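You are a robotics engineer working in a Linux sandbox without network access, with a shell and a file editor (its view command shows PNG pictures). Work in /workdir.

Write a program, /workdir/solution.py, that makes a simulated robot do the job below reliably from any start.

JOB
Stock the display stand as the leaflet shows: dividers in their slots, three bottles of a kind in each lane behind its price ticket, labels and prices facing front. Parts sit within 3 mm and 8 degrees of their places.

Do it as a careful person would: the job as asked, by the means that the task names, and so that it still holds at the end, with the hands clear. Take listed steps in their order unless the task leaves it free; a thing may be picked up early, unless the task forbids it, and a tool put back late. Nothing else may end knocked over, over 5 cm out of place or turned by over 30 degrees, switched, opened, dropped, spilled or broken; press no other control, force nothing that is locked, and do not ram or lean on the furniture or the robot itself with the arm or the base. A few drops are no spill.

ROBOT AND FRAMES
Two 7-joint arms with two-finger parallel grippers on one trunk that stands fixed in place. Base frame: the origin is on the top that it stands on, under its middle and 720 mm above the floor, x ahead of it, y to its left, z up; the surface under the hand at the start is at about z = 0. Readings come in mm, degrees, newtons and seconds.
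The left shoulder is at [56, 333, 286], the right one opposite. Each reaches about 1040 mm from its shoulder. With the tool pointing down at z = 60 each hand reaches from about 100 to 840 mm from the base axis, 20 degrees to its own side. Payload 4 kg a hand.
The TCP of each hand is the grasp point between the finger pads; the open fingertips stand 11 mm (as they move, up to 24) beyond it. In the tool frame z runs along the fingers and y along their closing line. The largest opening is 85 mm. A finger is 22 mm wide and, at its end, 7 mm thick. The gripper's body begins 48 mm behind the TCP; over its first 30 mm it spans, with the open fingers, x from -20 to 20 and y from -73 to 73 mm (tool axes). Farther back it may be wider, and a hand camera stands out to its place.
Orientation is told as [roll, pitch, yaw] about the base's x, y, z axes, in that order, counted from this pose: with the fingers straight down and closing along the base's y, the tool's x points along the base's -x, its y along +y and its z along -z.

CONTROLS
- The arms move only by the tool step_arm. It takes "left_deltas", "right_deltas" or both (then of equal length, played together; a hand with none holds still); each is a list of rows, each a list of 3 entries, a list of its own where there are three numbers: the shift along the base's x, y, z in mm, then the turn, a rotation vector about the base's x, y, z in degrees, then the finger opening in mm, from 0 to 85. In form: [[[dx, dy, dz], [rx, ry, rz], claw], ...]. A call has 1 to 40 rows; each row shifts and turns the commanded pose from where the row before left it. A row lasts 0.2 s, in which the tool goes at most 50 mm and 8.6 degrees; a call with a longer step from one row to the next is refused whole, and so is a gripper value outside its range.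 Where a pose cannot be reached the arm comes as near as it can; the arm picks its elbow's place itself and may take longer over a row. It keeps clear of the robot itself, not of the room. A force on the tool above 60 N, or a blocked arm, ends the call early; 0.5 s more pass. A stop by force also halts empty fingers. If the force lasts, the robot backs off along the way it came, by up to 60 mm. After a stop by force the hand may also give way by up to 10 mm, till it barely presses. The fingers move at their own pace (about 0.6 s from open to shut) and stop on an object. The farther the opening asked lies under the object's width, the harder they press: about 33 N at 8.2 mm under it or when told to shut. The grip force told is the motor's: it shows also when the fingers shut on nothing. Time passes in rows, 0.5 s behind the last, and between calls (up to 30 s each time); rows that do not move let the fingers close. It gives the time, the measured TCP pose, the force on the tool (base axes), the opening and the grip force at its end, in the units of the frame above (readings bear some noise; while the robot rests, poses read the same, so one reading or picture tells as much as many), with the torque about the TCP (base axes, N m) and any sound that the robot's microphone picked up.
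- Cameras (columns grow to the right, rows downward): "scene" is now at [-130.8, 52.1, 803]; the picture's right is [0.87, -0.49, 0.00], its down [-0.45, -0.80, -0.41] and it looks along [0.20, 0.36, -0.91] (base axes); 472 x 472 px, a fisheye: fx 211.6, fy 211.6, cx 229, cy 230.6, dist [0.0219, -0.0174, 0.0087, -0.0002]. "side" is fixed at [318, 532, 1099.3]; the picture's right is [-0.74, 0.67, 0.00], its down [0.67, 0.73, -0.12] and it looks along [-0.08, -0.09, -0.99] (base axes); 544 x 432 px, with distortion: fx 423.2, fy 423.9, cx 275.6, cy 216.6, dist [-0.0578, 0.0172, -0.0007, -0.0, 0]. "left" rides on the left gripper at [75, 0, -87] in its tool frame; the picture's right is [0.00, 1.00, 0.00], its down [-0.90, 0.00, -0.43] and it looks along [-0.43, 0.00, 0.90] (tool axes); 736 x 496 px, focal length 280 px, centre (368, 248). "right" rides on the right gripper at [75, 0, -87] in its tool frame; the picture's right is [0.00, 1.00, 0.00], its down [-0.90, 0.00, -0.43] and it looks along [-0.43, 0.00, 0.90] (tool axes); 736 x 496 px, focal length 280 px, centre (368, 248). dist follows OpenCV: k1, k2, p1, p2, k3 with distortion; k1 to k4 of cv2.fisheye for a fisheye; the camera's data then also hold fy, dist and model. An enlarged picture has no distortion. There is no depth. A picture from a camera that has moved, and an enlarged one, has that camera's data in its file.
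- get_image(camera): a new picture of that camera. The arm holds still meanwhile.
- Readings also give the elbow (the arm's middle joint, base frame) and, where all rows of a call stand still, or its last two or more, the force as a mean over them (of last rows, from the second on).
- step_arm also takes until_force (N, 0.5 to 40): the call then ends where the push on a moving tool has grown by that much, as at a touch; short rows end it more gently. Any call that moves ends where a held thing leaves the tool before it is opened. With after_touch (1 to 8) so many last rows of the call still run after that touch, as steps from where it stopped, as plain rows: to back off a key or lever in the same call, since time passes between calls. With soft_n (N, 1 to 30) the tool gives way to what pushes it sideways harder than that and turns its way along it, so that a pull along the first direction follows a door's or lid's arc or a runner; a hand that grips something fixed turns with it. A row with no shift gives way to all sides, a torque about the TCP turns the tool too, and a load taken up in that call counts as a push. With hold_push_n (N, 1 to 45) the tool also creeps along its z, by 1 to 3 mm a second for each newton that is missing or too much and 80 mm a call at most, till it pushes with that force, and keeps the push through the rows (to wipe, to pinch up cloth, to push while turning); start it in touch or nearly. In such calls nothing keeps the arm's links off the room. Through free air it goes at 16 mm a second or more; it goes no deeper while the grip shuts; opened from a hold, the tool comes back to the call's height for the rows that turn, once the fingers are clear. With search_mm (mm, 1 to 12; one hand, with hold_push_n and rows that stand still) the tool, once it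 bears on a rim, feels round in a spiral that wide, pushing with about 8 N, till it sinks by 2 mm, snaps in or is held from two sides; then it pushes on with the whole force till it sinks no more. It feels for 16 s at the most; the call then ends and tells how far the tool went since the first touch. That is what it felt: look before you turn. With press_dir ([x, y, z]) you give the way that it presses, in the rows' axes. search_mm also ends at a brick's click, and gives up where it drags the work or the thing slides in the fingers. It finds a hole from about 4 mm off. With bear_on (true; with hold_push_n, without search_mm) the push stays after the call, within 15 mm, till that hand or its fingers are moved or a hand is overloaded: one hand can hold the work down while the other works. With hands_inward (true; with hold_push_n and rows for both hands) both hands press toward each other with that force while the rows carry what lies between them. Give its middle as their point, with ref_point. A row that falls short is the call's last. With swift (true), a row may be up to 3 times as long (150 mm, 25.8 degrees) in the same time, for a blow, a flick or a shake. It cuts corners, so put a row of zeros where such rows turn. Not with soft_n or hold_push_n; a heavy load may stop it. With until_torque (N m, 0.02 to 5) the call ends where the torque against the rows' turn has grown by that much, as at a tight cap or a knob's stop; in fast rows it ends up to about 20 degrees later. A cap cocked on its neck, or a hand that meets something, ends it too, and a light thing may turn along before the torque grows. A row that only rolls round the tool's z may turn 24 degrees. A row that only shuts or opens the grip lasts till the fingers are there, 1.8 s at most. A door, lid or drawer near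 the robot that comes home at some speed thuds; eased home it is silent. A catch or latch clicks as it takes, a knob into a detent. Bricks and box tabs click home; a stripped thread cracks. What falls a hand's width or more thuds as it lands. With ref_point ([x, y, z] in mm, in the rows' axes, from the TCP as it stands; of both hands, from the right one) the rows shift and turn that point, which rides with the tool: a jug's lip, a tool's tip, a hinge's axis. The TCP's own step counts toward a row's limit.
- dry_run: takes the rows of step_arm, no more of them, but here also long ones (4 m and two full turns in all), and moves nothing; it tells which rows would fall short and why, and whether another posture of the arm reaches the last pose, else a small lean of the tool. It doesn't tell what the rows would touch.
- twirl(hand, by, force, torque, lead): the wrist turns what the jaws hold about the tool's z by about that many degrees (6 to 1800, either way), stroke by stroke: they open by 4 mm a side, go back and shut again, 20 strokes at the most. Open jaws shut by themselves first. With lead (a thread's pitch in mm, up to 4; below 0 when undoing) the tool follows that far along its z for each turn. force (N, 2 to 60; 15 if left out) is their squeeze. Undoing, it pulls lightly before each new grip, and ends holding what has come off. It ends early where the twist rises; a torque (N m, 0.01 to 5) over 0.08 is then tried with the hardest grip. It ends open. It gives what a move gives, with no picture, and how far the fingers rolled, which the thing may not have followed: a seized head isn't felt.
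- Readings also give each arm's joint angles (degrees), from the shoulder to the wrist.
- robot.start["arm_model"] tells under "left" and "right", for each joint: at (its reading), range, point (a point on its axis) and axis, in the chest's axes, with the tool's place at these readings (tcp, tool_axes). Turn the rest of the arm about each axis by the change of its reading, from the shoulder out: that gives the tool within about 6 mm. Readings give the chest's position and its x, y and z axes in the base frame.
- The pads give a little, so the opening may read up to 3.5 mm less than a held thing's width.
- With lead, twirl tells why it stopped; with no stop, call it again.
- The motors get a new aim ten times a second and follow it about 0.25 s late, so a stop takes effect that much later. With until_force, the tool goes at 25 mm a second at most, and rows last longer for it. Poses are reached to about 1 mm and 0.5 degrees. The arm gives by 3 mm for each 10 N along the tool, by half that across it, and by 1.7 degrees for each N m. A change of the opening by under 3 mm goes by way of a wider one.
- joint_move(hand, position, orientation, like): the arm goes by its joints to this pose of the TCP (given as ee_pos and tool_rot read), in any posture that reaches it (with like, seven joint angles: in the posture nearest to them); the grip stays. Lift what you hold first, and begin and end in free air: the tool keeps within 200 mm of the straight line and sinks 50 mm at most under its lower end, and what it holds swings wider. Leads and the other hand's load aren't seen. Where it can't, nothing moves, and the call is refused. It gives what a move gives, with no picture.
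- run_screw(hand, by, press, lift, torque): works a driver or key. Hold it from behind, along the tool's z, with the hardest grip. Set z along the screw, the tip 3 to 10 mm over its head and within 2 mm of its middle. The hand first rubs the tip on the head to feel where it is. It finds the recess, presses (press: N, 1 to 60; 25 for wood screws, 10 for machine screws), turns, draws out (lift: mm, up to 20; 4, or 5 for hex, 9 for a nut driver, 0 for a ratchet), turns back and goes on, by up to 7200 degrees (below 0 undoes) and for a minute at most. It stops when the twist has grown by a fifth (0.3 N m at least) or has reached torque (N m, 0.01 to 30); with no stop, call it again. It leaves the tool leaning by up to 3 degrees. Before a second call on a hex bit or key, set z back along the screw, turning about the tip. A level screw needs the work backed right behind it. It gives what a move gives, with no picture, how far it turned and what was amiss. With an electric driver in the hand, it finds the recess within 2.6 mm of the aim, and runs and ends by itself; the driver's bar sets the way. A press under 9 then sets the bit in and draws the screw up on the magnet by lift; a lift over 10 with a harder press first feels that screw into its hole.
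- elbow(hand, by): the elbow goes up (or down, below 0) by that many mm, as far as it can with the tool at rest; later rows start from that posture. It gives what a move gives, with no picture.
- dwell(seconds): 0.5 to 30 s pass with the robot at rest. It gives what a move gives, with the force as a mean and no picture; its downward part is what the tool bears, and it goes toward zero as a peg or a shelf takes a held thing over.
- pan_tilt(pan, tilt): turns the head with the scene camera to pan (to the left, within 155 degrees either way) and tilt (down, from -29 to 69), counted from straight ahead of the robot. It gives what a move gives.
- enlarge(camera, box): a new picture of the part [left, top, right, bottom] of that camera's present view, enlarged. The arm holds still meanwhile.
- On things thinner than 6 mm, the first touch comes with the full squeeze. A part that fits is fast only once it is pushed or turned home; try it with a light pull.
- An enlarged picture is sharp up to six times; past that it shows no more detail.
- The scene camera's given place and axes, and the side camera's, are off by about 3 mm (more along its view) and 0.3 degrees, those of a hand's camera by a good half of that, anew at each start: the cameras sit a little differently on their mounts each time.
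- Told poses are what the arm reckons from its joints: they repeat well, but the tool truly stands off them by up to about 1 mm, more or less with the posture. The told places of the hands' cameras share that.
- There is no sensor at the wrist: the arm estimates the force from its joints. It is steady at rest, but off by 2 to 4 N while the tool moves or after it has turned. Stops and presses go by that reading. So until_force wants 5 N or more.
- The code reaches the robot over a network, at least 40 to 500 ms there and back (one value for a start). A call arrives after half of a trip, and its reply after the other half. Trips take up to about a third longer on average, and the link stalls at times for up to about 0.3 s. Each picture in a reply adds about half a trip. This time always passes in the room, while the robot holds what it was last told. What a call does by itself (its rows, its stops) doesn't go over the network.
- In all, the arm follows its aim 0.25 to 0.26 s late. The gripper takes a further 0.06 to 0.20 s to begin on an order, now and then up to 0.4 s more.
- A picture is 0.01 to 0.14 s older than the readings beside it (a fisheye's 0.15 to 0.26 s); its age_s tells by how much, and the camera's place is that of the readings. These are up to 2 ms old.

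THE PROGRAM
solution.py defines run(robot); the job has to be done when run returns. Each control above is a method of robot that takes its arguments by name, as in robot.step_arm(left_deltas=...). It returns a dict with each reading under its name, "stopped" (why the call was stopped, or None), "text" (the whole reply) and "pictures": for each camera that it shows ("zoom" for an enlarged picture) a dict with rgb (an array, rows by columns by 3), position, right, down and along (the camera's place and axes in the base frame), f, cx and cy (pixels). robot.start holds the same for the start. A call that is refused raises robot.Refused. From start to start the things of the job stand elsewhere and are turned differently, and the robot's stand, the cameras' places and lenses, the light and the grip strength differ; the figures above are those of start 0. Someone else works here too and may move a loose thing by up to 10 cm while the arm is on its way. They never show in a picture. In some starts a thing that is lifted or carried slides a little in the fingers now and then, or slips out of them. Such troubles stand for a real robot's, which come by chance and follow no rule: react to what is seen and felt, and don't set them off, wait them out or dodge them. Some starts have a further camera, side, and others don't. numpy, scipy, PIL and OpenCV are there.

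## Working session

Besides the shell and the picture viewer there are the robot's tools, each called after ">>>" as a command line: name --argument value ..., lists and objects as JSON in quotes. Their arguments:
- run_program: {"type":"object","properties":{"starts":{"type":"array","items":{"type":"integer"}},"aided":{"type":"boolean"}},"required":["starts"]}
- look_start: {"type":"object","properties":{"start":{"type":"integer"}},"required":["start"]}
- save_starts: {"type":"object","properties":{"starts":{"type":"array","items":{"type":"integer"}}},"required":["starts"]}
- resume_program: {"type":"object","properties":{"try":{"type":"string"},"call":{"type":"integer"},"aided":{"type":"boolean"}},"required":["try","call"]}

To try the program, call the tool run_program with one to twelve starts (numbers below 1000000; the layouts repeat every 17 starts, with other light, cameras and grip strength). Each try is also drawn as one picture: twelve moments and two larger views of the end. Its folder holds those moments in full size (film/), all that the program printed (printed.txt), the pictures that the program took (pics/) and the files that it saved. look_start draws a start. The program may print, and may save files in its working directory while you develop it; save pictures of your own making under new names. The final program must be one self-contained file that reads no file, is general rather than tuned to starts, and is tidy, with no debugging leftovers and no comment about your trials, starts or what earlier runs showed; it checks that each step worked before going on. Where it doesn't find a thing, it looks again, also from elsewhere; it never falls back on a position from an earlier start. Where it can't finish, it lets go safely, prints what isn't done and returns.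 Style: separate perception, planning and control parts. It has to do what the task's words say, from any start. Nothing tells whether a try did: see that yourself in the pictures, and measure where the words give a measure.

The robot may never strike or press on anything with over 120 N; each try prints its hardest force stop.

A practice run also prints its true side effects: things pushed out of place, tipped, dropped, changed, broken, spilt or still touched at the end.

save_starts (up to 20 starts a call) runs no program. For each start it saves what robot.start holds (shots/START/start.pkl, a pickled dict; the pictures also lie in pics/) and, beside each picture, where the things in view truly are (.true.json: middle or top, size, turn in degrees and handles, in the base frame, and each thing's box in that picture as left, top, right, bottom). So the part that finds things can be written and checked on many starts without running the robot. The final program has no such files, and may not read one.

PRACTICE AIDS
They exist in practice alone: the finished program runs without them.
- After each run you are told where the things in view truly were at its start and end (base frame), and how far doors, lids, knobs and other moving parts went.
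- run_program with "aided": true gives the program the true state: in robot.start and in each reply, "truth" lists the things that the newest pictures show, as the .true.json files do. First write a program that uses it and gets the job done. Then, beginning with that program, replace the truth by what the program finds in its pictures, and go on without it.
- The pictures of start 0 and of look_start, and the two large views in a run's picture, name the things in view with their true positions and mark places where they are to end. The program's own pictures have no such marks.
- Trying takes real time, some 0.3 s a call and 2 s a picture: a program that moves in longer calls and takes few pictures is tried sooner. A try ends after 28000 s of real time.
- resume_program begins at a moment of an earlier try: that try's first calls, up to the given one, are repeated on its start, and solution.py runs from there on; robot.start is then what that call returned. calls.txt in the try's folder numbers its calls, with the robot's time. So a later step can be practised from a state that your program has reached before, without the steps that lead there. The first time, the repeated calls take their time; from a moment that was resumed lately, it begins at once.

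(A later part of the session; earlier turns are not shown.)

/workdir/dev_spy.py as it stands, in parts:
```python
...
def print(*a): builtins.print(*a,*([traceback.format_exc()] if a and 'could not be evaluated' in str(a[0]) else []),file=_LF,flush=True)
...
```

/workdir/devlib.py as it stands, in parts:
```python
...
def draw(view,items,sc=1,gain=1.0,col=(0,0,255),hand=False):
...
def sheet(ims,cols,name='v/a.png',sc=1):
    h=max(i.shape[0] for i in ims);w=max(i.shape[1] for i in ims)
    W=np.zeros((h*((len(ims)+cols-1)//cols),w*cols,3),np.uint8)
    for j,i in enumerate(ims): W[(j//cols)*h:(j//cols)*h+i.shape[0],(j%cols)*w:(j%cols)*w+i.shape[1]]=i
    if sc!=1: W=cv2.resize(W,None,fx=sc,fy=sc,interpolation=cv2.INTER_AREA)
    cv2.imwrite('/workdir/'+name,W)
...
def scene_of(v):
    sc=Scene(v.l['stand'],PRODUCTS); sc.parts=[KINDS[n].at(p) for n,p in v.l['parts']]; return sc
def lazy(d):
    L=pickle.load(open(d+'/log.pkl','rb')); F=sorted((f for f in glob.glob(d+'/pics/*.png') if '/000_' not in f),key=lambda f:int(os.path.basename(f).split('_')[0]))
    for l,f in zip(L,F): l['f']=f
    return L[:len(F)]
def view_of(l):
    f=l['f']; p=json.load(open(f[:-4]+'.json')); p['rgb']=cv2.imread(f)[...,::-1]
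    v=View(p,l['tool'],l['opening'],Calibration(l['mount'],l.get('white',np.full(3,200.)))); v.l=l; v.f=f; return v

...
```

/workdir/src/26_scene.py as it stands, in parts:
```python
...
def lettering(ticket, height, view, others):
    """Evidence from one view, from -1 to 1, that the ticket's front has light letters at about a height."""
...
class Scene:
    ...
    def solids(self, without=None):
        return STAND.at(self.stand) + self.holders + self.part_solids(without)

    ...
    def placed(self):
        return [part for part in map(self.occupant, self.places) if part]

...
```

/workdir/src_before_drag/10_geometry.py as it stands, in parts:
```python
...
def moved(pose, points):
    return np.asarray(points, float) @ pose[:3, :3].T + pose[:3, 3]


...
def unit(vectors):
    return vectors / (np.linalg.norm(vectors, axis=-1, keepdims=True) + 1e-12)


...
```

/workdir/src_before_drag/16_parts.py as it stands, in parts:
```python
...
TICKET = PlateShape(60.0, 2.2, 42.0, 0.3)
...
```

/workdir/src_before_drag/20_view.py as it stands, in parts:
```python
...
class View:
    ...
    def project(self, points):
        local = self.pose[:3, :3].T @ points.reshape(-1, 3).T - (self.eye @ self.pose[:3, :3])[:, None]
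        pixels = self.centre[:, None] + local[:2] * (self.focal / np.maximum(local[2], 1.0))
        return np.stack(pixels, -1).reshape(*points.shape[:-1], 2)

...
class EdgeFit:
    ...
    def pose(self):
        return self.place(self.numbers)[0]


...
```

```bash
cd /workdir && sed -n 1,110p src/20_view.py; ls runs | tail -20; cat mkresume.py; cat dev_spy.py
```

```text
# ======================================================================================
# Perception: finding the things in pictures and measuring their poses
# ======================================================================================

@dataclass
class Calibration:
    """A hand camera's offset on its mount, in tool axes, and the colour that it gives to white."""
    mount: np.ndarray
    white: np.ndarray


def tones(shares):
    """Lightness, redness and blueness of colours given as shares of white."""
    return np.log(np.maximum(shares, 0) + 0.04) @ np.float32([[1 / 3, 1, 0], [1 / 3, -1, -1], [1 / 3, 0, 1]])


def likeness(seen, paint):
    """How well tones match a paint, from 0 to 1. Strong and dark colours vary more than pale ones."""
    best = 0
    for tone in tones(np.float32(paint)):
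        hue_range = 0.05 + 0.25 * np.hypot(*tone[1:]) + 0.02 * tone[0] ** 2
        miss = (seen - tone) / np.float32([0.22 - 0.1 * tone[0], hue_range, hue_range])
        best = np.maximum(best, np.exp(-0.5 * dot(miss, miss)))
    return best


def contrast_of(first, second):
    """How clearly tones differ, from 0.1 to 1."""
    difference = (first - second) ** 2 @ np.float32([15, 60, 60])
    return (difference + 0.1) / (difference + 1)


def shaded(paint):
    """A paint as it may also look in shade and, if it is dark, in deep shade or in the light off wood."""
    lights = [1, 0.6] + ([0.3, (1.15, 1, 0.8)] if np.max(paint) < 0.5 else [])
    return np.vstack([np.multiply(paint, light) for light in lights])


class View:
    """A picture from a hand camera, with the camera's pose and the hand that stands in its way."""

    def __init__(self, picture, tool, opening, calibration):
        self.rgb = picture["rgb"].astype(np.float32)
        self.size = np.array(self.rgb.shape[1::-1])
        self.focal, self.centre = picture["f"], np.array([picture["cx"], picture["cy"]]) - 0.5
        self.told = shift(*picture["position"])
        self.told[:3, :3] = np.column_stack([picture["right"], picture["down"], picture["along"]])
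        self.tool, self.opening = tool, opening
        self.unchanged = np.zeros(self.rgb.shape[:2], np.uint8)
        self.hand = [solid.at(tool) for solid in gripper_solids(opening)]
        self.calibrate(calibration)

    def calibrate(self, calibration):
        self.pose = self.tool @ calibration.mount @ inverse(self.tool) @ self.told
        self.eye, self.white = self.pose[:3, 3], np.float32(calibration.white)

    def carried(self, motion):
        """The same picture, as if the whole hand had stood elsewhere by a small motion."""
        view = copy.copy(self)
        view.pose, view.eye = motion @ self.pose, moved(motion, self.eye)
        view.hand = [solid.at(motion) for solid in self.hand]
        return view

    def project(self, points):
        local = self.pose[:3, :3].T @ points.reshape(-1, 3).T - (self.eye @ self.pose[:3, :3])[:, None]
        pixels = self.centre[:, None] + local[:2] * (self.focal / np.maximum(local[2], 1.0))
        return np.stack(pixels, -1).reshape(*points.shape[:-1], 2)

    def colours_at(self, pixels):
        flat = pixels.reshape(-1, pixels.shape[-2], 2).astype(np.float32)
        colours = cv2.remap(self.rgb, flat, None, cv2.INTER_CUBIC, borderMode=cv2.BORDER_REPLICATE)
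        return colours.reshape(*pixels.shape[:-1], 3)

    def colours(self, points):
        return self.colours_at(self.project(points))

    def tones(self, points=None):
        """The tones at some points, or those of the whole picture."""
        return tones((cv2.GaussianBlur(self.rgb, (3, 3), 0.7) if points is None else self.colours(points)) / self.white)

    def compare(self, earlier_views):
        """Charts the pixels that an earlier view from the same pose, if there is one, showed alike."""
        marks = moved(self.pose, grid((-200, 200), (-200, 200), [450]))
        for earlier in earlier_views:
            if earlier is not self and abs(earlier.project(marks) - self.project(marks)).max() < 15:
                warp = cv2.getPerspectiveTransform(np.float32(earlier.project(marks)), np.float32(self.project(marks)))
                before, now = cv2.warpPerspective(earlier.tones(), warp, self.size), self.tones()
                now -= np.median((now - before)[::4, ::4], axis=(0, 1))
                excess = np.maximum(now - cv2.dilate(before, None), cv2.erode(before, None) - now)
                self.unchanged = cv2.erode(np.uint8((excess < (0.15, 0.07, 0.07)).all(-1)), None)

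    def look_up(self, chart, points):
        """What a chart of the picture's size holds at each point; 0 outside of it."""
        pixels = self.project(points.reshape(-1, 3)).astype(np.float32)
        values = [cv2.remap(chart, pixels[None, first:first + 30000], None, cv2.INTER_NEAREST)[0]
                  for first in range(0, len(pixels), 30000)]
        return np.concatenate(values).reshape(points.shape[:-1] + chart.shape[2:])

    def covered(self, solids, border=2):
        """A chart of the pixels on which some solids are seen."""
        chart = np.zeros(self.rgb.shape[:2], np.uint8)
        for solid in solids:
            points = solid.outline_points[(solid.outline_points - self.eye) @ self.pose[:3, 2] > 8]
            if len(points):
                cv2.fillConvexPoly(chart, cv2.convexHull(self.project(points).astype(np.int32)), 1)
        return cv2.dilate(chart, np.ones((2 * border + 1,) * 2)) > 0

    def shows(self, points, others=(), border=3):
        pixels = self.project(points)
        shown = ((pixels > border) & (pixels < self.size - 1 - border)).all(-1)
029_start303
029_start306
029_start307
029_start310
029_start311
029_start315
030_start320
030_start321
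030_start324
030_start326
030_start328
030_start329
030_start330
030_start332
031_start332
032_start330
033_start330
034_start330
035_start330
036_start330
# python3 mkresume.py 014_start14 call  -> dev_state.py: scene and calibration as known at the first picture after that call
exec(open('devlib.py').read()); import base64
d='runs/'+sys.argv[1]; n=int(sys.argv[2]); L=lazy(d); l=next((l for l in L if l['n']>n),L[-1]); first=next(l for l in L if l['parts'])
st=dict(stand=l['stand'].tolist(),parts=[(a,b.tolist()) for a,b in l['parts']],first=[(a,b.tolist()) for a,b in first['parts'] if 'bottle' not in a],
  cal={s:[(x['mount'].tolist(),np.array(x['white']).tolist()) for x in L if x['side']==s][-1] for s in('left','right')})
open('dev_state.py','w').write('''

STATE=%r
_init=Job.__init__
def init(s,robot):
    _init(s,robot); K={p.name:p for p in leaflet_places(PRODUCTS)}; sc=s.planner.scene=Scene(np.array(STATE['stand']),PRODUCTS)
    sc.parts=[K[a].at(np.array(b)) for a,b in STATE['parts']]; sc.holders=[x for a,b in STATE['first'] for x in holder_of(K[a].at(np.array(b)))]
    for p in sc.parts: p.clarity=2
    for a in s.arms: a.calibration.mount,a.calibration.white=map(np.array,STATE['cal'][a.side]); s.calibrated.add(a)
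    s.hands.active=min(s.arms,key=lambda a:abs(a.pose[1,3]))
Job.__init__=init; View.compare=lambda *a:None
'''%st)


import pickle,builtins,time,sys,traceback
_LF=open('log.txt','w')
def print(*a): builtins.print(*a,*([traceback.format_exc()] if a and 'could not be evaluated' in str(a[0]) else []),file=_LF,flush=True)
CALLS=[]; SPY=[]; LIMIT=2800
class Spy:
    def __init__(s,robot): s.r=robot; s.start=robot.start; s.Refused=robot.Refused; s.truth=robot.start.get('truth'); s.n=0; s.t=0; SPY.append(s)
    def __getattr__(s,k):
        def f(**kw):
            try: r=getattr(s.r,k)(**kw)
            except s.Refused as e: print('   ! refused',k,str(e)[:200]); raise
            if s.t>LIMIT: raise SystemError('too long')
            s.n+=1; s.t=r.get('time_s',s.t)
            if r.get('truth') is not None: s.truth=r['truth']
            CALLS.append((k,kw,{a:b for a,b in r.items() if a!='pictures'}))
            if k in('step_arm','joint_move'):
                ex=[l for l in r['text'].split('\n') if l.split(':')[0] not in s.start and 'allow a turn' not in l and 'mean force' not in l]
                if ex or r['stopped']: print('   !',s.n,[e[:130] for e in ex])
            if k=='joint_move': print('   jm',s.n,kw['hand'],r[kw['hand']+'_joint angles'])
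            if k=='dry_run' and 'every row is in reach' not in r['text']: print('   dry',s.n,r['text'][:230].replace('\n',' '))
            return r
        return f
def true_parts(truth):
    out=[];stand=None
    for t in truth:
        pr=next((p for p in PRODUCTS if p.name in t['name']),None)
        T=upright(*t['centre'][:2],t['foot_top_z'][0],t['yaw'])
        if 'stand' in t['name']: stand=T
        elif 'divider' in t['name']: out.append(Part(DIVIDER,None,T@turn(Z*90)))
        elif 'ticket' in t['name']: out.append(Part(TICKET,None,T))
        elif pr: out.append(Part(pr.bottle,pr,T))
    return stand,out
LOG=[]
_look=Arm.look
def look(self,points=None):
    tag='/'.join(f.name for f in traceback.extract_stack()[:-1] if f.name in('survey','_calibrate','inspect','examine','take','insert','_check_load','set_down','hand_over'))
    sc=JOB[0].scene if JOB else None
    P=lambda p:(p.name,p.pose.copy())
    v=_look(self,points); LOG.append(dict(tag=tag,n=self.robot.n,side=self.side,tool=v.tool,opening=v.opening,mount=self.calibration.mount,white=self.calibration.white,truth=self.robot.truth,
        stand=sc and sc.stand,parts=sc and [P(p) for p in sc.parts],load=self.load and (self.load.part.name,self.load.pose))); return v
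Arm.look=look
JOB=[]; FITS=[]
def wrap(owner,name,before=None,after=None):
    g=globals(); f=g[name] if owner is None else getattr(owner,name)
    def w(*a,**k):
        b=before(*a,**k) if before else None
        r=f(*a,**k)
        if after: after(r,b,*a,**k)
        return r
    if owner is None: g[name]=w
    else: setattr(owner,name,w)
def terr(part):
    T=[t for t in SPY[0].truth or [] if part.name.split()[-1] in t['name']]
    if not T: return ''
    t=min(T,key=lambda t:np.linalg.norm(t['centre']-part.middle))
    return 'terr %s yaw %.0f tilt %.0f/%.0f'%((part.middle-t['centre']).round(1),wrapped(heading(part.pose[:3,0])-t['yaw'],90 if part.shape is DIVIDER else 360),part.tilt,t['tilt'])
def stamp(): return '[%d %.0fs cpu%.0f]'%(SPY[0].n,SPY[0].t,time.process_time())
def gname(g,shape): return 'g%d w%.0f/%.0f lean%.0f'%(grasps_of(shape).index(g),g.width,g.opening,angle_between(g.pose[:3,2],-Z))
def sc_state(sc): return ' '.join('%.1f/%.0f'%sc.occupant(p).miss(sc.on_stand(p)) if sc.occupant(p) else '-' for p in sc.places)
def true_state(sc):
    if not SPY[0].truth: return ''
    S,P=true_parts(SPY[0].truth)
    if S is None: return ''
    return ' '.join('%.1f/%.0f'%m if m[0]<20 else '-' for m in (min([q.miss(p.at(S@p.pose)) for q in P if q.shape is p.shape]+[(99,0)]) for p in sc.places))
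wrap(EdgeFit,'refine',None,lambda r,b,*a,**k:FITS.append((r.support,r.count,r.numbers)))
wrap(Job,'run',lambda s:JOB.append(s))
wrap(Job,'fill',lambda s,p:print('==',stamp(),p.name,s.scene.places.index(p)))
wrap(Job,'_read_survey',lambda *a:print('survey',stamp()),lambda r,b,s,v:print('surveyed',stamp(),r,*([] if not s.scene else ['\n      %s %s %s'%(p.name,p.middle.round(),terr(p)) for p in s.scene.parts if p.tilt>3]),*['\n      TRUE %s %s tilt %s'%(t['name'],t['centre'],t['tilt']) for t in SPY[0].truth or [] if t['tilt']>4]))
wrap(None,'find_mount',None,lambda r,b,*a:print('mount',moved(r[0],CAMERA)-CAMERA,turn_between(np.eye(4),r[0]),round(r[1],2)))
wrap(Hands,'can_take',None,lambda r,b,s,arm,part,g,goal:print('   can_take',r,arm.side,part.name,part.middle.round(),gname(g,part.shape),'direct' if goal is not None else 'regrasp','twist',arm.twist))
wrap(None,'find_slide',None,lambda r,b,p,v:print('   slide',r[::2],FITS[-1][2][1::2].round(1),'sup %.2f'%FITS[-1][0],terr(p.at(p.pose@shift(*r)))))
wrap(None,'measure',lambda p,*a:p.middle,lambda r,b,p,v,*a:any(f.name in('examine','take') or f.name=='inspect' and not r for f in traceback.extract_stack()) and print('   measure',r>0,p.name,len(v),(p.middle-b).round(1),'sup %.2f'%FITS[-1][0],terr(p)))
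wrap(None,'read_label',None,lambda r,b,*a:any(f.name in('examine','insert','inspect_print') for f in traceback.extract_stack()) and print('   label %.1f %.0f'%r))
wrap(None,'see_held_bottle',None,lambda r,b,p,v,o:print('   in hand',FITS[-1][2][:3].round(1),'sup %.2f'%FITS[-1][0],'w',v.opening,terr(p.at(r))))
wrap(None,'see_released_bottle',None,lambda r,b,p,v,o:print('   off centre %.1f sup %.2f'%(gap(r,p.pose),FITS[-1][0]),(r-p.pose)[:3,3]@v.tool[:3,:3]))
wrap(Hands,'adjust',lambda s,a,b,g,goal:print('   adjust',stamp(),b.name,moved(inverse(goal),b.pose[:3,3]),turn_between(b.pose,goal)))
wrap(None,'read_ticket',lambda t,*a:t.pose,lambda r,b,t,v,o:(t.clarity<2 or t.pose is not b) and print('   ticket',t.name,len(v),'clarity %.1f'%t.clarity,'turned' if t.pose is not b else '',terr(t)))
wrap(Scene,'measure_stand',None,lambda r,b,*a:print('   stand',FITS[-1][2].round(1),'sup %.2f n%.0f'%FITS[-1][:2]))
wrap(Scene,'inspect',None,lambda r,b,s,v:print('INSPECT',stamp(),r,sc_state(s),'\n   true',true_state(s)))
wrap(Hands,'_release',lambda s,arm,pose:print('   release',stamp(),moved(inverse(pose),(arm.pose@arm.load.pose)[:3,3]),CALLS[-1][2].get(arm.side+'_contact_force')))
wrap(Planner,'handover',None,lambda r,b,s,g,p:print('   handover',stamp(),g.side,r and (gname(r[0],g.load.part.shape),r[1][:3,3].round())))
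wrap(Planner,'resting_pose',None,lambda r,b,s,a:print('   rest',stamp(),r is not None and (r[:3,3].round(),r[:3,2])))
Job.MOST_SETBACKS=8; Job.MOST_SETBACKS_IN_A_ROW=4
def run(robot):
    np.set_printoptions(suppress=True,precision=2,linewidth=200)
    try: Job(Spy(robot)).run(); print('END',stamp())
    except Exception: print(traceback.format_exc()); raise
    finally: pickle.dump(LOG,open('log.pkl','wb')); pickle.dump(CALLS,open('calls.pkl','wb'))
wrap(Hands,'drag',lambda s,p,a,t,w,q:print('   DRAG',stamp(),p.name,a.side,p.middle.round(),w.round()),lambda r,b,s,p,*a:print('   dragged',stamp(),CALLS[-2][2]['text'][-200:].replace('\n',' ')))
```

```bash
cd /workdir && cat src/16_parts.py; cat t65.py; cat t77.py
```

```text
# The stand's frame: x to the right and y to the back as a customer sees it, z up from the table.
# A part's frame has its origin under its middle, and the stand's axes once it is in its place.
STAND_FLOOR = 14.0
STAND_MIDDLE = 3.5
SLOTS = (-102.0, -34.0, 34.0, 102.0)
LANES = (-68.0, 0.0, 68.0)
CHANNEL = -95.95
HOLDER_FLOOR = 8.0


def stand_shape():
    def between(centres, half_gap, top):
        xs = [-116] + [x + side * half_gap for x in centres for side in (-1, 1)] + [116]
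        return [bevelled(a, b, STAND_FLOOR, top, (1.5, 1.5), a > -116, b < 116) for a, b in zip(xs[::2], xs[1::2])]

    across = (-116, 116)
    solids = [block(across, (-101.5, 101.5), (0, STAND_FLOOR)), block(across, (98.7, 101.5), (STAND_FLOOR, 74)),
              along_x(bevelled(-101.5, -97.5, STAND_FLOOR, 23.2, (1.5, 1.5), at_start=False), across),
              along_x(bevelled(-94.4, -91.7, STAND_FLOOR, 23.2, (1.25, 1.5), at_stop=False), across)]
    solids += [along_y(outline, ys) for outline in between(SLOTS, 2.4, 32.2) for ys in ((-91.7, -82.8), (89.4, 98.7))]
    solids += [along_y(outline, (-97.5, -94.4)) for outline in between(LANES, 30.75, 23.2)]
    return Shape(solids, spacing=2.0, lowest_edge=0.5)


STAND = stand_shape()
DIVIDER = PlateShape(189.0, 4.0, 44.0, 0.6)
TICKET = PlateShape(60.0, 2.2, 42.0, 0.3)

# A paint is a list of the colours that a surface shows in light and in shade, as shares of white.
WHITE = tuple((light * (1 - cool), light, light * (1 + cool)) for light in (1.0, 1.25) for cool in (-0.04, 0, 0.05))
PALE = tuple((light * (1 - cool), light, light * (1 + cool)) for light in (0.6, 0.8, 1.1) for cool in (0, 0.06))
ORANGE = ((0.85, 0.53, 0.28), (0.98, 0.74, 0.58), (0.5, 0.35, 0.17))
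SLATE = ((0.12, 0.13, 0.13), (0.2, 0.22, 0.24), (0.33, 0.37, 0.43))
YELLOW = ((0.5, 0.5, 0.12), (1.0, 0.98, 0.25), (0.55, 0.5, 0.03), (0.95, 0.9, 0.04))
RED = ((0.3, 0.17, 0.12), (0.58, 0.3, 0.23))
PURPLE = ((0.23, 0.16, 0.26), (0.45, 0.3, 0.58))
TEAL = ((0.17, 0.26, 0.25), (0.17, 0.35, 0.36), (0.2, 0.55, 0.58))
WOOD = ((0.63, 0.5, 0.37), (0.42, 0.32, 0.23))
SILVER = ((0.4, 0.45, 0.44), (0.8, 0.82, 0.82))
FLOOR_LIGHTNESS = 0.9


@dataclass(eq=False)
class Product:
    """A kind of bottle. The print on its label is a list of patches: from and to in degrees round
    the bottle from its front, from and to in height, and how much lighter than the label's ground."""
    name: str
    bottle: BottleShape
    pitch: float
    ticket_paint: tuple
    cap_paint: tuple
    label_paint: tuple
    print: list


IRON = Product("iron", BottleShape(26.0, (3.2, 77.0), 83, 23.0, (90, 113.0)), 53.7, RED, WHITE, RED, [
    (-27.5, 27.5, 49.5, 71.8, 1), (-16, 16, 54, 64, 0.7), (-27, 27, 37.3, 44.5, 0.55), (-45, 45, 26, 33.3, 0.5),
    (-27.5, 27.5, 18, 22, 0.25), (-32, 32, 6.8, 11.7, 0.45), (-63.5, -56, 0, 80, 0.4), (56, 63.5, 0, 80, 0.4),
    (-176, -69, 18, 46.5, 0.08), (84, 176, 7, 46.5, 0.08), (-177, -117.5, 6.5, 16.5, 1), (-174, -121, 9.5, 13.7, 0.7),
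    (133.5, 178.5, 6.5, 27.5, 1), (137, 175, 11, 25.8, 0.65)])
LUTEIN = Product("lutein", BottleShape(25.5, (5.6, 68.1), 74, 20.6, (84, 101.0)), 52.7, PURPLE, ORANGE, SILVER, [
    (-29, 30, 53.3, 63, -0.75), (-42, 42, 43.3, 49.5, -0.35), (-39, 40, 36.4, 38.7, -0.8), (-32, 33, 33.2, 35.2, -0.8),
    (-25, 26, 30, 31.7, -0.8), (-18, 19, 26.8, 28.3, -0.8), (-11, 12, 23.7, 25, -0.8), (-24, 24, 16, 19.8, -0.2),
    (-27, 28, 8.8, 13, -0.45), (-176, -138, 30.5, 58.5, -0.13), (-133, -74, 31, 58.5, -0.15),
    (85, 127, 21, 58.5, -0.13), (134, 176, 42, 58.5, -0.13), (-177, -118, 20.5, 28.5, 0.2),
    (-174, -120, 22.7, 26.6, -0.35), (133.5, 178.5, 20.5, 40.3, 0.25), (137, 175, 25, 38.7, -0.45)])
FISH_OIL = Product("fish oil", BottleShape(27.3, (9.1, 58.7), 66, 19.7, (80, 94.0)), 56.6, TEAL, WHITE, TEAL, [
    (-39, 39, 47, 53, 0.45), (-40, 40, 35.5, 42, 0.5), (-25, 28, 20.3, 24, 0.25),
    *[(middle - 8.5, middle + 8.5, 26.7, 31.3, 0.7) for middle in (-41, -20.5, 0, 20.5, 41)],
    (-176, -72, 22, 53.5, -0.06), (85, 176, 16, 53.5, -0.06), (-25, 26, 12, 16, -0.1),
    (-176.5, -118, 14, 20.5, 1), (-174, -120, 15.3, 19.3, 0.65),
    (133.5, 178.5, 14, 34.7, 1), (137, 175, 18.6, 33, 0.45)])
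PRODUCTS = (IRON, LUTEIN, FISH_OIL)


@dataclass(eq=False)
class Part:
    """A divider, ticket or bottle, or the place of one. clarity tells how well its label or print was read."""
    shape: Shape
    product: Product
    pose: np.ndarray
    clarity: float = 0.0

    @property
    def is_bottle(self):
        return isinstance(self.shape, BottleShape)

    @property
    def name(self):
        return f"{self.product.name} {'bottle' if self.is_bottle else 'ticket'}" if self.product else "divider"

    @property
    def middle(self):
        return moved(self.pose, Z * self.shape.height / 2)

    @property
    def solids(self):
        return self.shape.at(self.pose)

    @property
    def tilt(self):
        return angle_between(self.pose[:3, 2], Z)

    @property
    def stands(self):
        return self.tilt < 2.5

    @property
    def twins(self):
        """The upright poses in which the part looks the same."""
        return [self.pose, self.pose @ turn(Z * 180)] if self.shape is DIVIDER else [self.pose]

    def at(self, pose):
        return Part(self.shape, self.product, pose, self.clarity)

    def flipped(self, axis):
        """The part's pose after half a turn about one of its axes through its middle."""
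        return self.pose @ shift(z=self.shape.height / 2) @ turn(axis * 180) @ shift(z=-self.shape.height / 2)

    def is_like(self, other):
        return self.shape is other.shape and self.product is other.product

    def overlaps(self, other, may_touch=False):
        """Whether the part's core reaches into another part or, of two plates, comes close to it."""
        points = moved(inverse(other.pose) @ self.pose, self.shape.core)
        distances = np.min([solid.distance(points) for solid in other.shape.solids], axis=0)
        if self.is_bottle or other.is_bottle:
            return distances.min() < (-4 if may_touch else 0)
        return np.mean(distances < 5) > (0.4 if may_touch else 0)

    def miss(self, place):
        """How many mm and degrees the part is off a place."""
        angle = min(np.linalg.norm(turn_between(self.pose, pose)) for pose in place.twins)
        return np.linalg.norm(self.middle - place.middle), angle


def lying(shape, up=Y):
    """The pose of a part that lies on the table over the origin, with the side toward one of its directions up."""
    if isinstance(shape, BottleShape):
        return shift(z=shape.radius) @ turn(X * 90) @ upright(0, 0, -shape.height / 2, 90 - heading(up))
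    return shift(z=shape.thickness / 2) @ turn(X * np.copysign(90, up[1])) @ shift(z=-shape.height / 2)


def on_edge(plate, roll):
    """The pose of a plate that stands on the table over the origin, rolled in its plane by right angles."""
    return shift(z=(plate.length if roll % 180 else plate.height) / 2) @ turn(Y * roll) @ shift(z=-plate.height / 2)


def leaflet_places(products):
    """The parts' places in the stand's frame, in the leaflet's order, for the lanes' products."""
    lanes = list(zip(LANES, products))
    return ([Part(DIVIDER, None, upright(x, STAND_MIDDLE, STAND_FLOOR, 90)) for x in SLOTS]
            + [Part(TICKET, product, shift(x, CHANNEL, STAND_FLOOR)) for x, product in lanes]
            + [Part(product.bottle, product, shift(x, STAND_MIDDLE + row * product.pitch, STAND_FLOOR))
               for row in (1, 0, -1) for x, product in lanes])


# planner regression: all layouts, with handover chains and touch-up grasps in the full stand
import sys; sys.argv[0]='x'; exec(open('t15.py').read())
for i in map(int,sys.argv[1:]):
    arms,pl,sc=setup(i); act=arms[0]; out=[]; t=time.time()
    for place in sc.places:
        c=pl.choose(sc.candidates(place),place,act)
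        if c is None: out.append('NONE' if sc.candidates(place) else '.'); sc.parts.append(sc.on_stand(place)); continue
        act,part,g,pose=c; s='%s%.0f'%(act.side[0],angle_between(g.pose[:3,2],-Z)); sc.parts.remove(part)
        for _ in range(4):
            if pose is not None or part.is_bottle or pl.placings(act,part,place)[0][grasps_of(part.shape).index(g)]<np.inf: break
            act.load=Load(part,g,inverse(g.pose)); h=pl.handover(act,place); act.load=None
            if h is None: s+='>NOHAND'; break
            act,g=pl.other(act),h[0]; s+='>%s%.0f'%(act.side[0],angle_between(g.pose[:3,2],-Z))
        out.append(s+'*'*(pose is None and part.is_bottle)); sc.parts.append(sc.on_stand(place))
    tu=[pl.choose([sc.occupant(p)],p,act) for p in sc.places[7:]]
    print(i,round(time.time()-t),*out,'| touch',*['%.0f'%angle_between(c[2].pose[:3,2],-Z) if c and c[3] is not None else 'X' for c in tu],flush=True)
import sys; sys.argv[0]='x'; exec(open('t76.py').read())
for shape in (DIVIDER,TICKET):
    print(sorted({(g.width,round(moved(lying(shape)@g.pose,g.points)[:,2].min(),1)) for g in grasps_of(shape) if g.wedge and (lying(shape)@g.pose)[2,2]<0}))
for d in sys.argv[1:]:
    arms,pl,sc=cached(d)
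    for p in sc.loose():
        if p.is_bottle or p.stands: continue
        for k in range(3):
            t=time.time(); c=[pl._handling_costs(arm,p,p.pose).min() for arm in arms]; g=pl.drag(p)
            print(d,p.name,p.middle.round(),'cost',np.round(c),'drag',g and (g.arm.side,(g.way@sc.stand[:3,:3]).round(),(g.tool[:3,3]-p.middle).round(),g.tool[:3,2]),'%.0fs'%(time.time()-t),flush=True)
            ch=not g and pl.choose([p],next(q for q in sc.places if q.is_like(p) and not sc.occupant(q)),arms[0])
            if not ch: break
            pl.shun(ch.arm,p.pose@ch.grasp.pose)
```

```bash
cd /workdir && grep -h -A4 -E "can_take True .*divider.* w44" runs/0[23]*/log.txt | grep -E "can_take|Setback|handover" | cut -c1-170 | head -40; sed -n 110,150p src/20_view.py
```

```text
   can_take True left divider [384. 327.  49.] g150 w44/62 lean90 regrasp twist 2.7
   can_take True right divider [384. 328.  48.] g199 w44/62 lean90 regrasp twist 0.3
   can_take True right divider [383. 328.  49.] g199 w44/62 lean90 regrasp twist 9.5
Setback: the right hand did not get hold of the divider
   can_take True right divider [375. 314.  47.] g181 w44/62 lean90 regrasp twist 3.2
   can_take True right divider [374. 316.  48.] g181 w44/62 lean90 regrasp twist 38.7
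   handover [240 601s cpu140] right ('g49 w4/14 lean0', array([337., -59., 326.]))
   can_take True right divider [340.  66.  15.] g151 w44/62 lean90 regrasp twist 2.2
   can_take True right divider [340.  67.  15.] g151 w44/62 lean90 regrasp twist 14.2
   handover [196 448s cpu169] right ('g121 w4/14 lean0', array([305.,  92., 287.]))
   can_take True left divider [348.  15.   2.] g160 w44/62 lean90 regrasp twist 8.5
Setback: no divider is in reach
   can_take True right divider [347.  15.   2.] g169 w44/62 lean90 regrasp twist 22.1
   can_take True right divider [348.  15.   2.] g169 w44/62 lean90 regrasp twist 5.0
   handover [283 563s cpu223] right ('g57 w4/14 lean10', array([404., -77., 283.]))
   can_take True right divider [ 418. -414.   22.] g151 w44/62 lean90 regrasp twist 1.5
   can_take True right divider [ 418. -415.   22.] g151 w44/62 lean90 regrasp twist 27.5
   handover [236 476s cpu77] right ('g121 w4/14 lean0', array([305.,  92., 287.]))
   can_take True right divider [355. 217.  21.] g187 w44/62 lean90 regrasp twist 2.5
   can_take True right divider [355. 217.  20.] g187 w44/62 lean90 regrasp twist 13.5
   handover [211 495s cpu75] right ('g11 w4/14 lean20', array([400., -91., 260.]))
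   can_take True right divider [344. -32.  22.] g157 w44/62 lean90 regrasp twist 3.2
   can_take True right divider [343. -31.  18.] g145 w44/62 lean90 regrasp twist 2.5
   handover [226 426s cpu81] right ('g120 w4/14 lean10', array([374.,  99., 257.]))
   can_take True left divider [306. -35.  16.] g145 w44/62 lean90 regrasp twist 31.1
   can_take True left divider [306. -35.  16.] g145 w44/62 lean90 regrasp twist 12.1
   handover [228 549s cpu114] left ('g94 w4/14 lean0', array([369., -80., 284.]))
Setback: the divider slipped out of the left hand
   can_take True right divider [308. -89.  16.] g160 w44/62 lean90 regrasp twist 11.3
   can_take True right divider [308. -89.  16.] g157 w44/62 lean90 regrasp twist 7.6
   handover [294 728s cpu154] right ('g85 w4/14 lean0', array([ 416., -100.,  302.]))
   can_take True left divider [ 363. -227.   14.] g181 w44/62 lean90 regrasp twist 1.4
   can_take True left divider [ 365. -228.   16.] g157 w44/62 lean90 regrasp twist 23.3
Setback: the left hand did not get hold of the divider
   can_take True left divider [ 369. -215.   14.] g160 w44/62 lean90 regrasp twist 5.9
   can_take True left divider [ 371. -214.   14.] g160 w44/62 lean90 regrasp twist 3.0
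   handover [425 871s cpu222] left ('g84 w4/14 lean10', array([421.,  32., 285.]))
   can_take True left divider [ 407. -139.   53.] g193 w44/62 lean90 regrasp twist 40.3
   can_take True left divider [ 406. -139.   54.] g169 w44/62 lean90 regrasp twist 2.6
   handover [216 494s cpu119] left ('g58 w4/14 lean0', array([369., -80., 284.]))
        shown = ((pixels > border) & (pixels < self.size - 1 - border)).all(-1)
        shown[shown] = ~hidden([*self.hand, *others], self.eye, points[shown], 1.5)
        return shown


class EdgeMatch:
    """The edges of a shape at a supposed pose, and the contrast across each of them in one picture."""

    STEP = 0.5

    def __init__(self, view, shape, pose, others, window, most=1500):
        edges = shape.edges(moved(inverse(pose), view.eye))
        edges = edges[view.shows(moved(pose, edges[:, :3]), others)]
        edges = edges[np.linspace(0, len(edges) - 1, min(len(edges), most)).astype(int)]
        self.view, self.points, self.count = view, edges[:, :3], len(edges)
        self.scale = view.focal / np.linalg.norm(moved(pose, self.points) - view.eye, axis=1)
        self.pixels = view.project(moved(pose, self.points))
        tangents = view.project(moved(pose, self.points + 0.1 * edges[:, 3:])) - self.pixels
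        self.lengths = np.minimum(np.linalg.norm(tangents, axis=1) / (0.1 * self.scale), 1)
        self.normals = unit(tangents) @ [[0, 1], [-1, 0]]
        self.steps = int(max(window * self.scale.max(initial=0), 2) / self.STEP) + 2
        self.contrast = np.zeros((self.count, 2 * self.steps + 1))
        if self.count:
            offsets = np.arange(-self.steps - 1, self.steps + 2) * self.STEP
            lines = self.pixels[:, None] + offsets[:, None] * self.normals[:, None]
            colours = np.mean([view.colours_at(lines + k * unit(tangents)[:, None]) for k in range(-2, 3)], axis=0)
            self.contrast = np.linalg.norm(colours[:, 2:] - colours[:, :-2], axis=-1)

    def offsets(self, pose):
        """How many pixels each edge moves across itself when the shape takes another pose."""
        return dot(self.view.project(moved(pose, self.points)) - self.pixels, self.normals)

    def appeal(self, blur):
        """How much like an edge the picture is at each step across each edge, widened by blur mm."""
        excess = np.maximum(self.contrast - 2, 0)
        appeal = self.lengths[:, None] * excess / (excess + 15)
        width = blur * self.scale.mean() / self.STEP
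        appeal = ndimage.maximum_filter1d(appeal, 2 * int(width / 2) + 1, axis=1)
        return ndimage.gaussian_filter1d(appeal, width / 2 + 0.01, axis=1)

    def nearest(self, window):
```

```bash
cd /workdir && grep -n -E "ticket .*clarity|INSPECT|Setback|^==" runs/035_start330/log.txt | cut -c1-200; cat devlib.py; cat t46.py; cat t76.py
```

```text
4:INSPECT [46 653s cpu3] True 0.0/0 0.0/0 0.0/0 0.0/0 - - - - - - - - - - - - 
6:   ticket lutein ticket 10 clarity 0.0  terr [ 1.5 -3.1  0.1] yaw -0 tilt 0/0
7:   ticket fish oil ticket 10 clarity 0.0 turned terr [ 1.  -1.1  0. ] yaw -0 tilt 0/0
8:   ticket iron ticket 10 clarity 0.0 turned terr [-1.4  0.4 -4.3] yaw -180 tilt 89/90
12:== [46 653s cpu38] iron ticket 4
13:Setback: no iron ticket is in reach
18:INSPECT [91 778s cpu42] True 0.0/0 0.0/0 0.0/0 0.0/0 - - - - - - - - - - - - 
20:   ticket lutein ticket 10 clarity 0.0 turned terr [ 1.1 -2.9  0.1] yaw -1 tilt 0/0
21:   ticket fish oil ticket 10 clarity 0.0 turned terr [ 1.4 -1.3  0.8] yaw -0 tilt 0/0
22:   ticket iron ticket 10 clarity 0.0  terr [-6.1  6.3  9.3] yaw -93 tilt 87/90
26:== [91 778s cpu78] iron ticket 4
34:Setback: the right hand did not get hold of the iron ticket
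40:INSPECT [158 953s cpu81] True 0.0/0 0.0/0 0.0/0 0.0/0 - - - - - - - - - - - - 
42:   ticket lutein ticket 10 clarity 0.0 turned terr [ 1.1 -2.7  0.1] yaw -0 tilt 0/0
43:   ticket fish oil ticket 10 clarity 0.0 turned terr [ 1.2 -1.2  0.7] yaw -0 tilt 0/0
44:   ticket iron ticket 10 clarity 0.0  terr [-0.2 -2.4  0.1] yaw -179 tilt 90/90
48:== [158 953s cpu117] iron ticket 4
64:Setback: the right hand did not get hold of the iron ticket
69:INSPECT [243 1185s cpu137] True 0.0/0 0.0/0 0.0/0 0.0/0 - - - - - - - - - - - - 
71:   ticket lutein ticket 10 clarity 0.0  terr [ 1.3 -2.6  0.4] yaw -1 tilt 0/0
72:   ticket fish oil ticket 10 clarity 0.0 turned terr [ 1.2 -1.4  0.4] yaw 0 tilt 0/0
73:   ticket iron ticket 10 clarity 0.0  terr [-0.5 -2.2  0.1] yaw 0 tilt 90/90
77:== [243 1185s cpu177] iron ticket 4
87:Setback: the right hand did not get hold of the iron ticket
92:INSPECT [315 1379s cpu186] True 0.0/0 0.0/0 0.0/0 0.0/0 - - - - - - - - - - - - 
94:   ticket lutein ticket 10 clarity 0.0 turned terr [ 1.2 -2.7  0.2] yaw -0 tilt 0/0
95:   ticket fish oil ticket 10 clarity 0.0  terr [ 1.2 -1.3  0.7] yaw -0 tilt 0/0
96:   ticket iron ticket 10 clarity 0.0  terr [-0.2 -2.2  0.1] yaw 180 tilt 90/90
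100:== [315 1379s cpu224] iron ticket 4
124:   ticket iron ticket 3 clarity 0.0  terr [ 0.3 -0.4  0.5] yaw -180 tilt 0/180
125:INSPECT [388 1542s cpu229] True 0.0/0 0.0/0 0.0/0 0.0/0 0.0/0 - - - - - - - - - - - 
127:   ticket iron ticket 1 clarity -0.5  terr [ 0.3 -0.4  0.5] yaw -180 tilt 0/180
import glob,pickle,json,sys,os,time
for _f in sorted(glob.glob('/workdir/src/*.py')): exec(compile(open(_f).read(),_f,'exec'))
def draw(view,items,sc=1,gain=1.0,col=(0,0,255),hand=False):
    im=np.clip(view.rgb[...,::-1]*gain,0,255).astype(np.uint8)
    im=cv2.resize(im,None,fx=sc,fy=sc,interpolation=cv2.INTER_CUBIC)
    pts=[]
    for shape,pose in items:
        e=shape.edges(moved(inverse(pose),view.eye)); p=moved(pose,e[:,:3]); pts.append(p[view.shows(p)])
    if hand: pts+=[s.edge_points(1)[0] for s in view.hand]
    for p in pts:
        for u in (view.project(p)+.5)*sc-.5:
            if abs(u).max()<5000: cv2.circle(im,tuple(np.round(u*16).astype(int).tolist()),10,col,-1,cv2.LINE_AA,4)
    return im
def sheet(ims,cols,name='v/a.png',sc=1):
    h=max(i.shape[0] for i in ims);w=max(i.shape[1] for i in ims)
    W=np.zeros((h*((len(ims)+cols-1)//cols),w*cols,3),np.uint8)
    for j,i in enumerate(ims): W[(j//cols)*h:(j//cols)*h+i.shape[0],(j%cols)*w:(j%cols)*w+i.shape[1]]=i
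    if sc!=1: W=cv2.resize(W,None,fx=sc,fy=sc,interpolation=cv2.INTER_AREA)
    cv2.imwrite('/workdir/'+name,W)
np.set_printoptions(suppress=True,linewidth=200,precision=2)
exec(open('/workdir/dev_spy.py').read().split('def true_parts')[1].split('LOG=[]')[0].join(['def true_parts','']))
def load(d,tags=None):
    L=pickle.load(open(d+'/log.pkl','rb')); F=sorted((f for f in glob.glob(d+'/pics/*.png') if '/000_' not in f),key=lambda f:int(os.path.basename(f).split('_')[0])); out=[]
    assert len(L)==len(F),(len(L),len(F))
    for l,f in zip(L,F):
        if tags and l['tag'] not in tags: continue
        p=json.load(open(f[:-4]+'.json')); p['rgb']=cv2.imread(f)[...,::-1]
        v=View(p,l['tool'],l['opening'],Calibration(l['mount'],l.get('white',np.full(3,200.)))); v.l=l; v.f=f; out.append(v)
    return out
def all_truth(V):
    P=[];S=None
    for v in V:
        s,ps=true_parts(v.l['truth']); S=s if s is not None else S
        P+=[p for p in ps if not any(gap(p.pose,q.pose)<10 for q in P)]
    for p,pr in zip(sorted([p for p in P if p.shape is TICKET],key=lambda p:p.pose[1,3]),(IRON,FISH_OIL,LUTEIN)): p.product=pr
    return S,P

def survey_views(d):
    V=load(d,['survey']); L=pickle.load(open(d+'/log.pkl','rb'))
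    for side in('left','right'):
        vs=[v for v in V if v.l['side']==side]; w=guess_white(vs)
        ms=[l['mount'] for l in L if l['side']==side]
        for v in vs: v.calibrate(Calibration(ms[-1],w))
    return V
KINDS={p.name:p for p in leaflet_places(PRODUCTS)}
def scene_of(v):
    sc=Scene(v.l['stand'],PRODUCTS); sc.parts=[KINDS[n].at(p) for n,p in v.l['parts']]; return sc
def lazy(d):
    L=pickle.load(open(d+'/log.pkl','rb')); F=sorted((f for f in glob.glob(d+'/pics/*.png') if '/000_' not in f),key=lambda f:int(os.path.basename(f).split('_')[0]))
    for l,f in zip(L,F): l['f']=f
    return L[:len(F)]
def view_of(l):
    f=l['f']; p=json.load(open(f[:-4]+'.json')); p['rgb']=cv2.imread(f)[...,::-1]
    v=View(p,l['tool'],l['opening'],Calibration(l['mount'],l.get('white',np.full(3,200.)))); v.l=l; v.f=f; return v

def first_survey(d):
    """views of the first survey, uncalibrated, and a function that calibrates them"""
    L=lazy(d); V=[view_of(l) for l in L if l['tag']=='survey' and l['n']<45][:16]
    for s in('left','right'):
        vs=[v for v in V if v.l['side']==s]; w=guess_white(vs)
        for v in vs: v.calibrate(Calibration(np.eye(4),w))
    def cal(S):
        for s in('left','right'):
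            vs=[v for v in V if v.l['side']==s]; C=[view_of(l) for l in L if '_calibrate' in l['tag'] and l['side']==s][:3]
            c=Calibration([l['mount'] for l in L if l['side']==s][-1],find_white(C or vs,S))
            for v in vs: v.calibrate(c)
    return V,cal
# t46.py run:n[:x,y,z] ... pictures at/after call n with the nearest known part drawn
exec(open('devlib.py').read())
ims=[]
for a in sys.argv[1:]:
    d,n,*t=a.split(':'); L=lazy('runs/'+d.replace('_','_start')); l=next(l for l in L if l['n']>=int(n)); v=view_of(l); items=[]
    if t: sc=scene_of(v); p=min(sc.parts,key=lambda p:np.linalg.norm(p.middle-np.array(t[0].split(','),float))); items=[(p.shape,p.pose)]
    print(l['n'],l['tag'],v.white,t and p.is_bottle and v.colours(moved(p.pose,[[0,0,p.shape.height]]))/v.white)
    ims.append(draw(v,items,gain=float(os.environ.get('G',1))))
sheet(ims,int(os.environ.get('C',3)),sc=float(os.environ.get('S',0.8)))
exec(open('devlib.py').read())
class FakeRobot:
    def __init__(s,st): s.start=st
    def get_image(s,camera): return s.start
def cached(d,k=-1):
    st=pickle.load(open('shots/%d/start.pkl'%(int(d.split('_')[1])%17),'rb')); r=FakeRobot(st); arms=[Arm(r,'left'),Arm(r,'right')]; pl=Planner(arms)
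    S,P,H,C=pickle.load(open('cache_%s_%d.pkl'%(d,k),'rb')); sc=pl.scene=Scene(S,PRODUCTS); sc.parts=[KINDS[n].at(p) for n,p in P]; sc.holders=H; sc.clutter=C
    return arms,pl,sc
def top(sc,c,extra=(),R=300):
    im=np.full((2*R,2*R,3),255,np.uint8); g=grid(range(-R,R),range(-R,R),[0])+(c[0],c[1],5)
    im[(sc.clutter.room(g)<15).reshape(2*R,2*R)]=(200,200,255)
    for col,S in (((0,0,0),sc.solids()),((255,0,0),extra)):
      for s in S: cv2.polylines(im,[cv2.convexHull(np.int32((s.corners[:,:2]-c[:2]+R)[:,::-1]))],True,col)
    return im
if sys.argv[0]=='t76.py':
  ims=[]
  for d in sys.argv[1:]:
    arms,pl,sc=cached(d)
    print(d,[(p.name,p.middle.round().tolist(),round(p.tilt)) for p in sc.loose() if not p.is_bottle])
    for p in sc.loose():
        if p.is_bottle or p.stands: continue
        for way,pose in pl._ways_out(p): print('   ',(sc.stand[:3,:3].T@way).round(),np.round([pl._handling_costs(a,p,pose).min() for a in arms]))
        ims.append(top(sc,p.middle,p.solids))
  sheet(ims,2,sc=0.8)
```

```bash
cd /workdir && sed -n 118,150p runs/035_start330/log.txt | cut -c1-200; python3 - <<'E'
exec(open('devlib.py').read())
L=lazy('runs/035_start330')
for l in L:
    if l['n']>380 and 'inspect' in l['tag']: print(l['n'],l['tag'],l['side'],l['f'][-16:],l['tool'][:3,3].round(),l['tool'][:3,2])
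E
grep -n "class Lens" -A28 src/*.py
```

```text
   jm 365 right [-88.6, 14.5, 2.4, 76.3, -0.8, 89.2, 82.1]
   slide [ 0.8 -1.5] [ 0.6  0.1 -0. ] sup 0.86 terr [ 0.8 -1.8  0.9] yaw -180 tilt 0/179
   stand [-0.7 -0.   0.2 -0.  -0.1  0. ] sup 0.97 n630
   slide [-0.4 -2. ] [ 0.3  0.1 -0. ] sup 0.92 terr [ 0.5 -0.8  1.5] yaw -180 tilt 0/179
   stand [-0.5 -0.5  0.6  0.  -0.  -0.1] sup 0.95 n429
   release [375 1523s cpu227] [-0.22  0.8   0.39] [0.5, 0.0, 5.6]
   ticket iron ticket 3 clarity 0.0  terr [ 0.3 -0.4  0.5] yaw -180 tilt 0/180
INSPECT [388 1542s cpu229] True 0.0/0 0.0/0 0.0/0 0.0/0 0.0/0 - - - - - - - - - - - 
   true 0.7/0 0.7/0 0.5/0 0.4/0 1.2/180 - - - - - - - - - - -
   ticket iron ticket 1 clarity -0.5  terr [ 0.3 -0.4  0.5] yaw -180 tilt 0/180
   jm 393 left [-88.4, 14.6, 2.8, 76.0, -1.0, 89.6, -27.8]
Not done: lutein ticket, fish oil ticket, iron bottle, lutein bottle, fish oil bottle, iron bottle, lutein bottle, fish oil bottle, iron bottle, lutein bottle, fish oil bottle.
END [393 1553s cpu229]
382 inspect left ics/717_zoom.png [363. 495. 231.] [-0. -0. -1.]
385 inspect left ics/726_zoom.png [323. 226. 231.] [ 0.01  0.   -1.  ]
388 inspect left ics/729_zoom.png [308. 370. 267.] [ 0.32 -0.63 -0.71]
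391 inspect left ics/732_zoom.png [202. 465. 204.] [-0.12 -0.59 -0.8 ]
src/30_kinematics.py:73:class Lens:
src/30_kinematics.py-74-    """What a hand camera shows of points that are given in its tool's frame."""
src/30_kinematics.py-75-
src/30_kinematics.py-76-    def __init__(self, view):
src/30_kinematics.py-77-        self.from_tool = inverse(view.told) @ view.tool
src/30_kinematics.py-78-        self.focal, self.centre, self.size = view.focal, view.centre, view.size
src/30_kinematics.py-79-
src/30_kinematics.py-80-    def pixels(self, points):
src/30_kinematics.py-81-        local = moved(self.from_tool, points)
src/30_kinematics.py-82-        return self.centre + self.focal * local[:, :2] / np.maximum(local[:, 2:], 1.0)
src/30_kinematics.py-83-
src/30_kinematics.py-84-    def shows(self, points):
src/30_kinematics.py-85-        pixels = self.pixels(points)
src/30_kinematics.py-86-        return ((pixels > 8) & (pixels < self.size - 8)).all(1) & ~hidden(gripper_solids(WIDE_OPEN), CAMERA, points, 3)
src/30_kinematics.py-87-
src/30_kinematics.py-88-    def box(self, points, border=45):
src/30_kinematics.py-89-        """The part of the picture to enlarge so as to show the points."""
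src/30_kinematics.py-90-        pixels = np.clip(self.pixels(points), 0, self.size)
src/30_kinematics.py-91-        size = np.clip(np.ptp(pixels, axis=0) + 2 * border, self.size / 4, self.size)
src/30_kinematics.py-92-        size = self.size * (size / self.size).max()
src/30_kinematics.py-93-        corner = np.clip((pixels.min(0) + pixels.max(0) - size) / 2, 0, self.size - size)
src/30_kinematics.py-94-        return [int(value) for value in (*corner, *(corner + size))]
src/30_kinematics.py-95-
src/30_kinematics.py-96-
```

```bash
cd /workdir && python3 - <<'E'
exec(open('devlib.py').read())
L=lazy('runs/035_start330')
l=[l for l in L if l['n']==391][0]; v=view_of(l); sc=scene_of(v)
t=[p for p in sc.placed() if p.shape is TICKET][0]
print(v.focal,v.size,v.centre,np.linalg.norm(v.eye-t.middle),unit(v.eye-t.middle)@t.pose[:3,:3])
print(v.project(moved(t.pose,TICKET.corners)))
for h in (37,5): print(h,lettering(t,h,v,sc.solids(t)))
sheet([draw(v,[]),draw(v,[(TICKET,t.pose)])],2,sc=0.9)
E
```

```text
371.4 [736 496] [247.5 328.4] 275.8305766792063 [ 0.08 -0.25  0.97]
[[746.69  74.15]
 [742.37  79.9 ]
 [746.53 111.04]
 [747.24 110.46]
 [750.86 105.94]
 [751.5  104.84]
 [583.22  65.77]
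 [580.88  70.75]
 [565.58  95.77]
 [565.79  95.25]
 [567.59  91.37]
 [568.05  90.44]]
37 0.0
5 0.0
```

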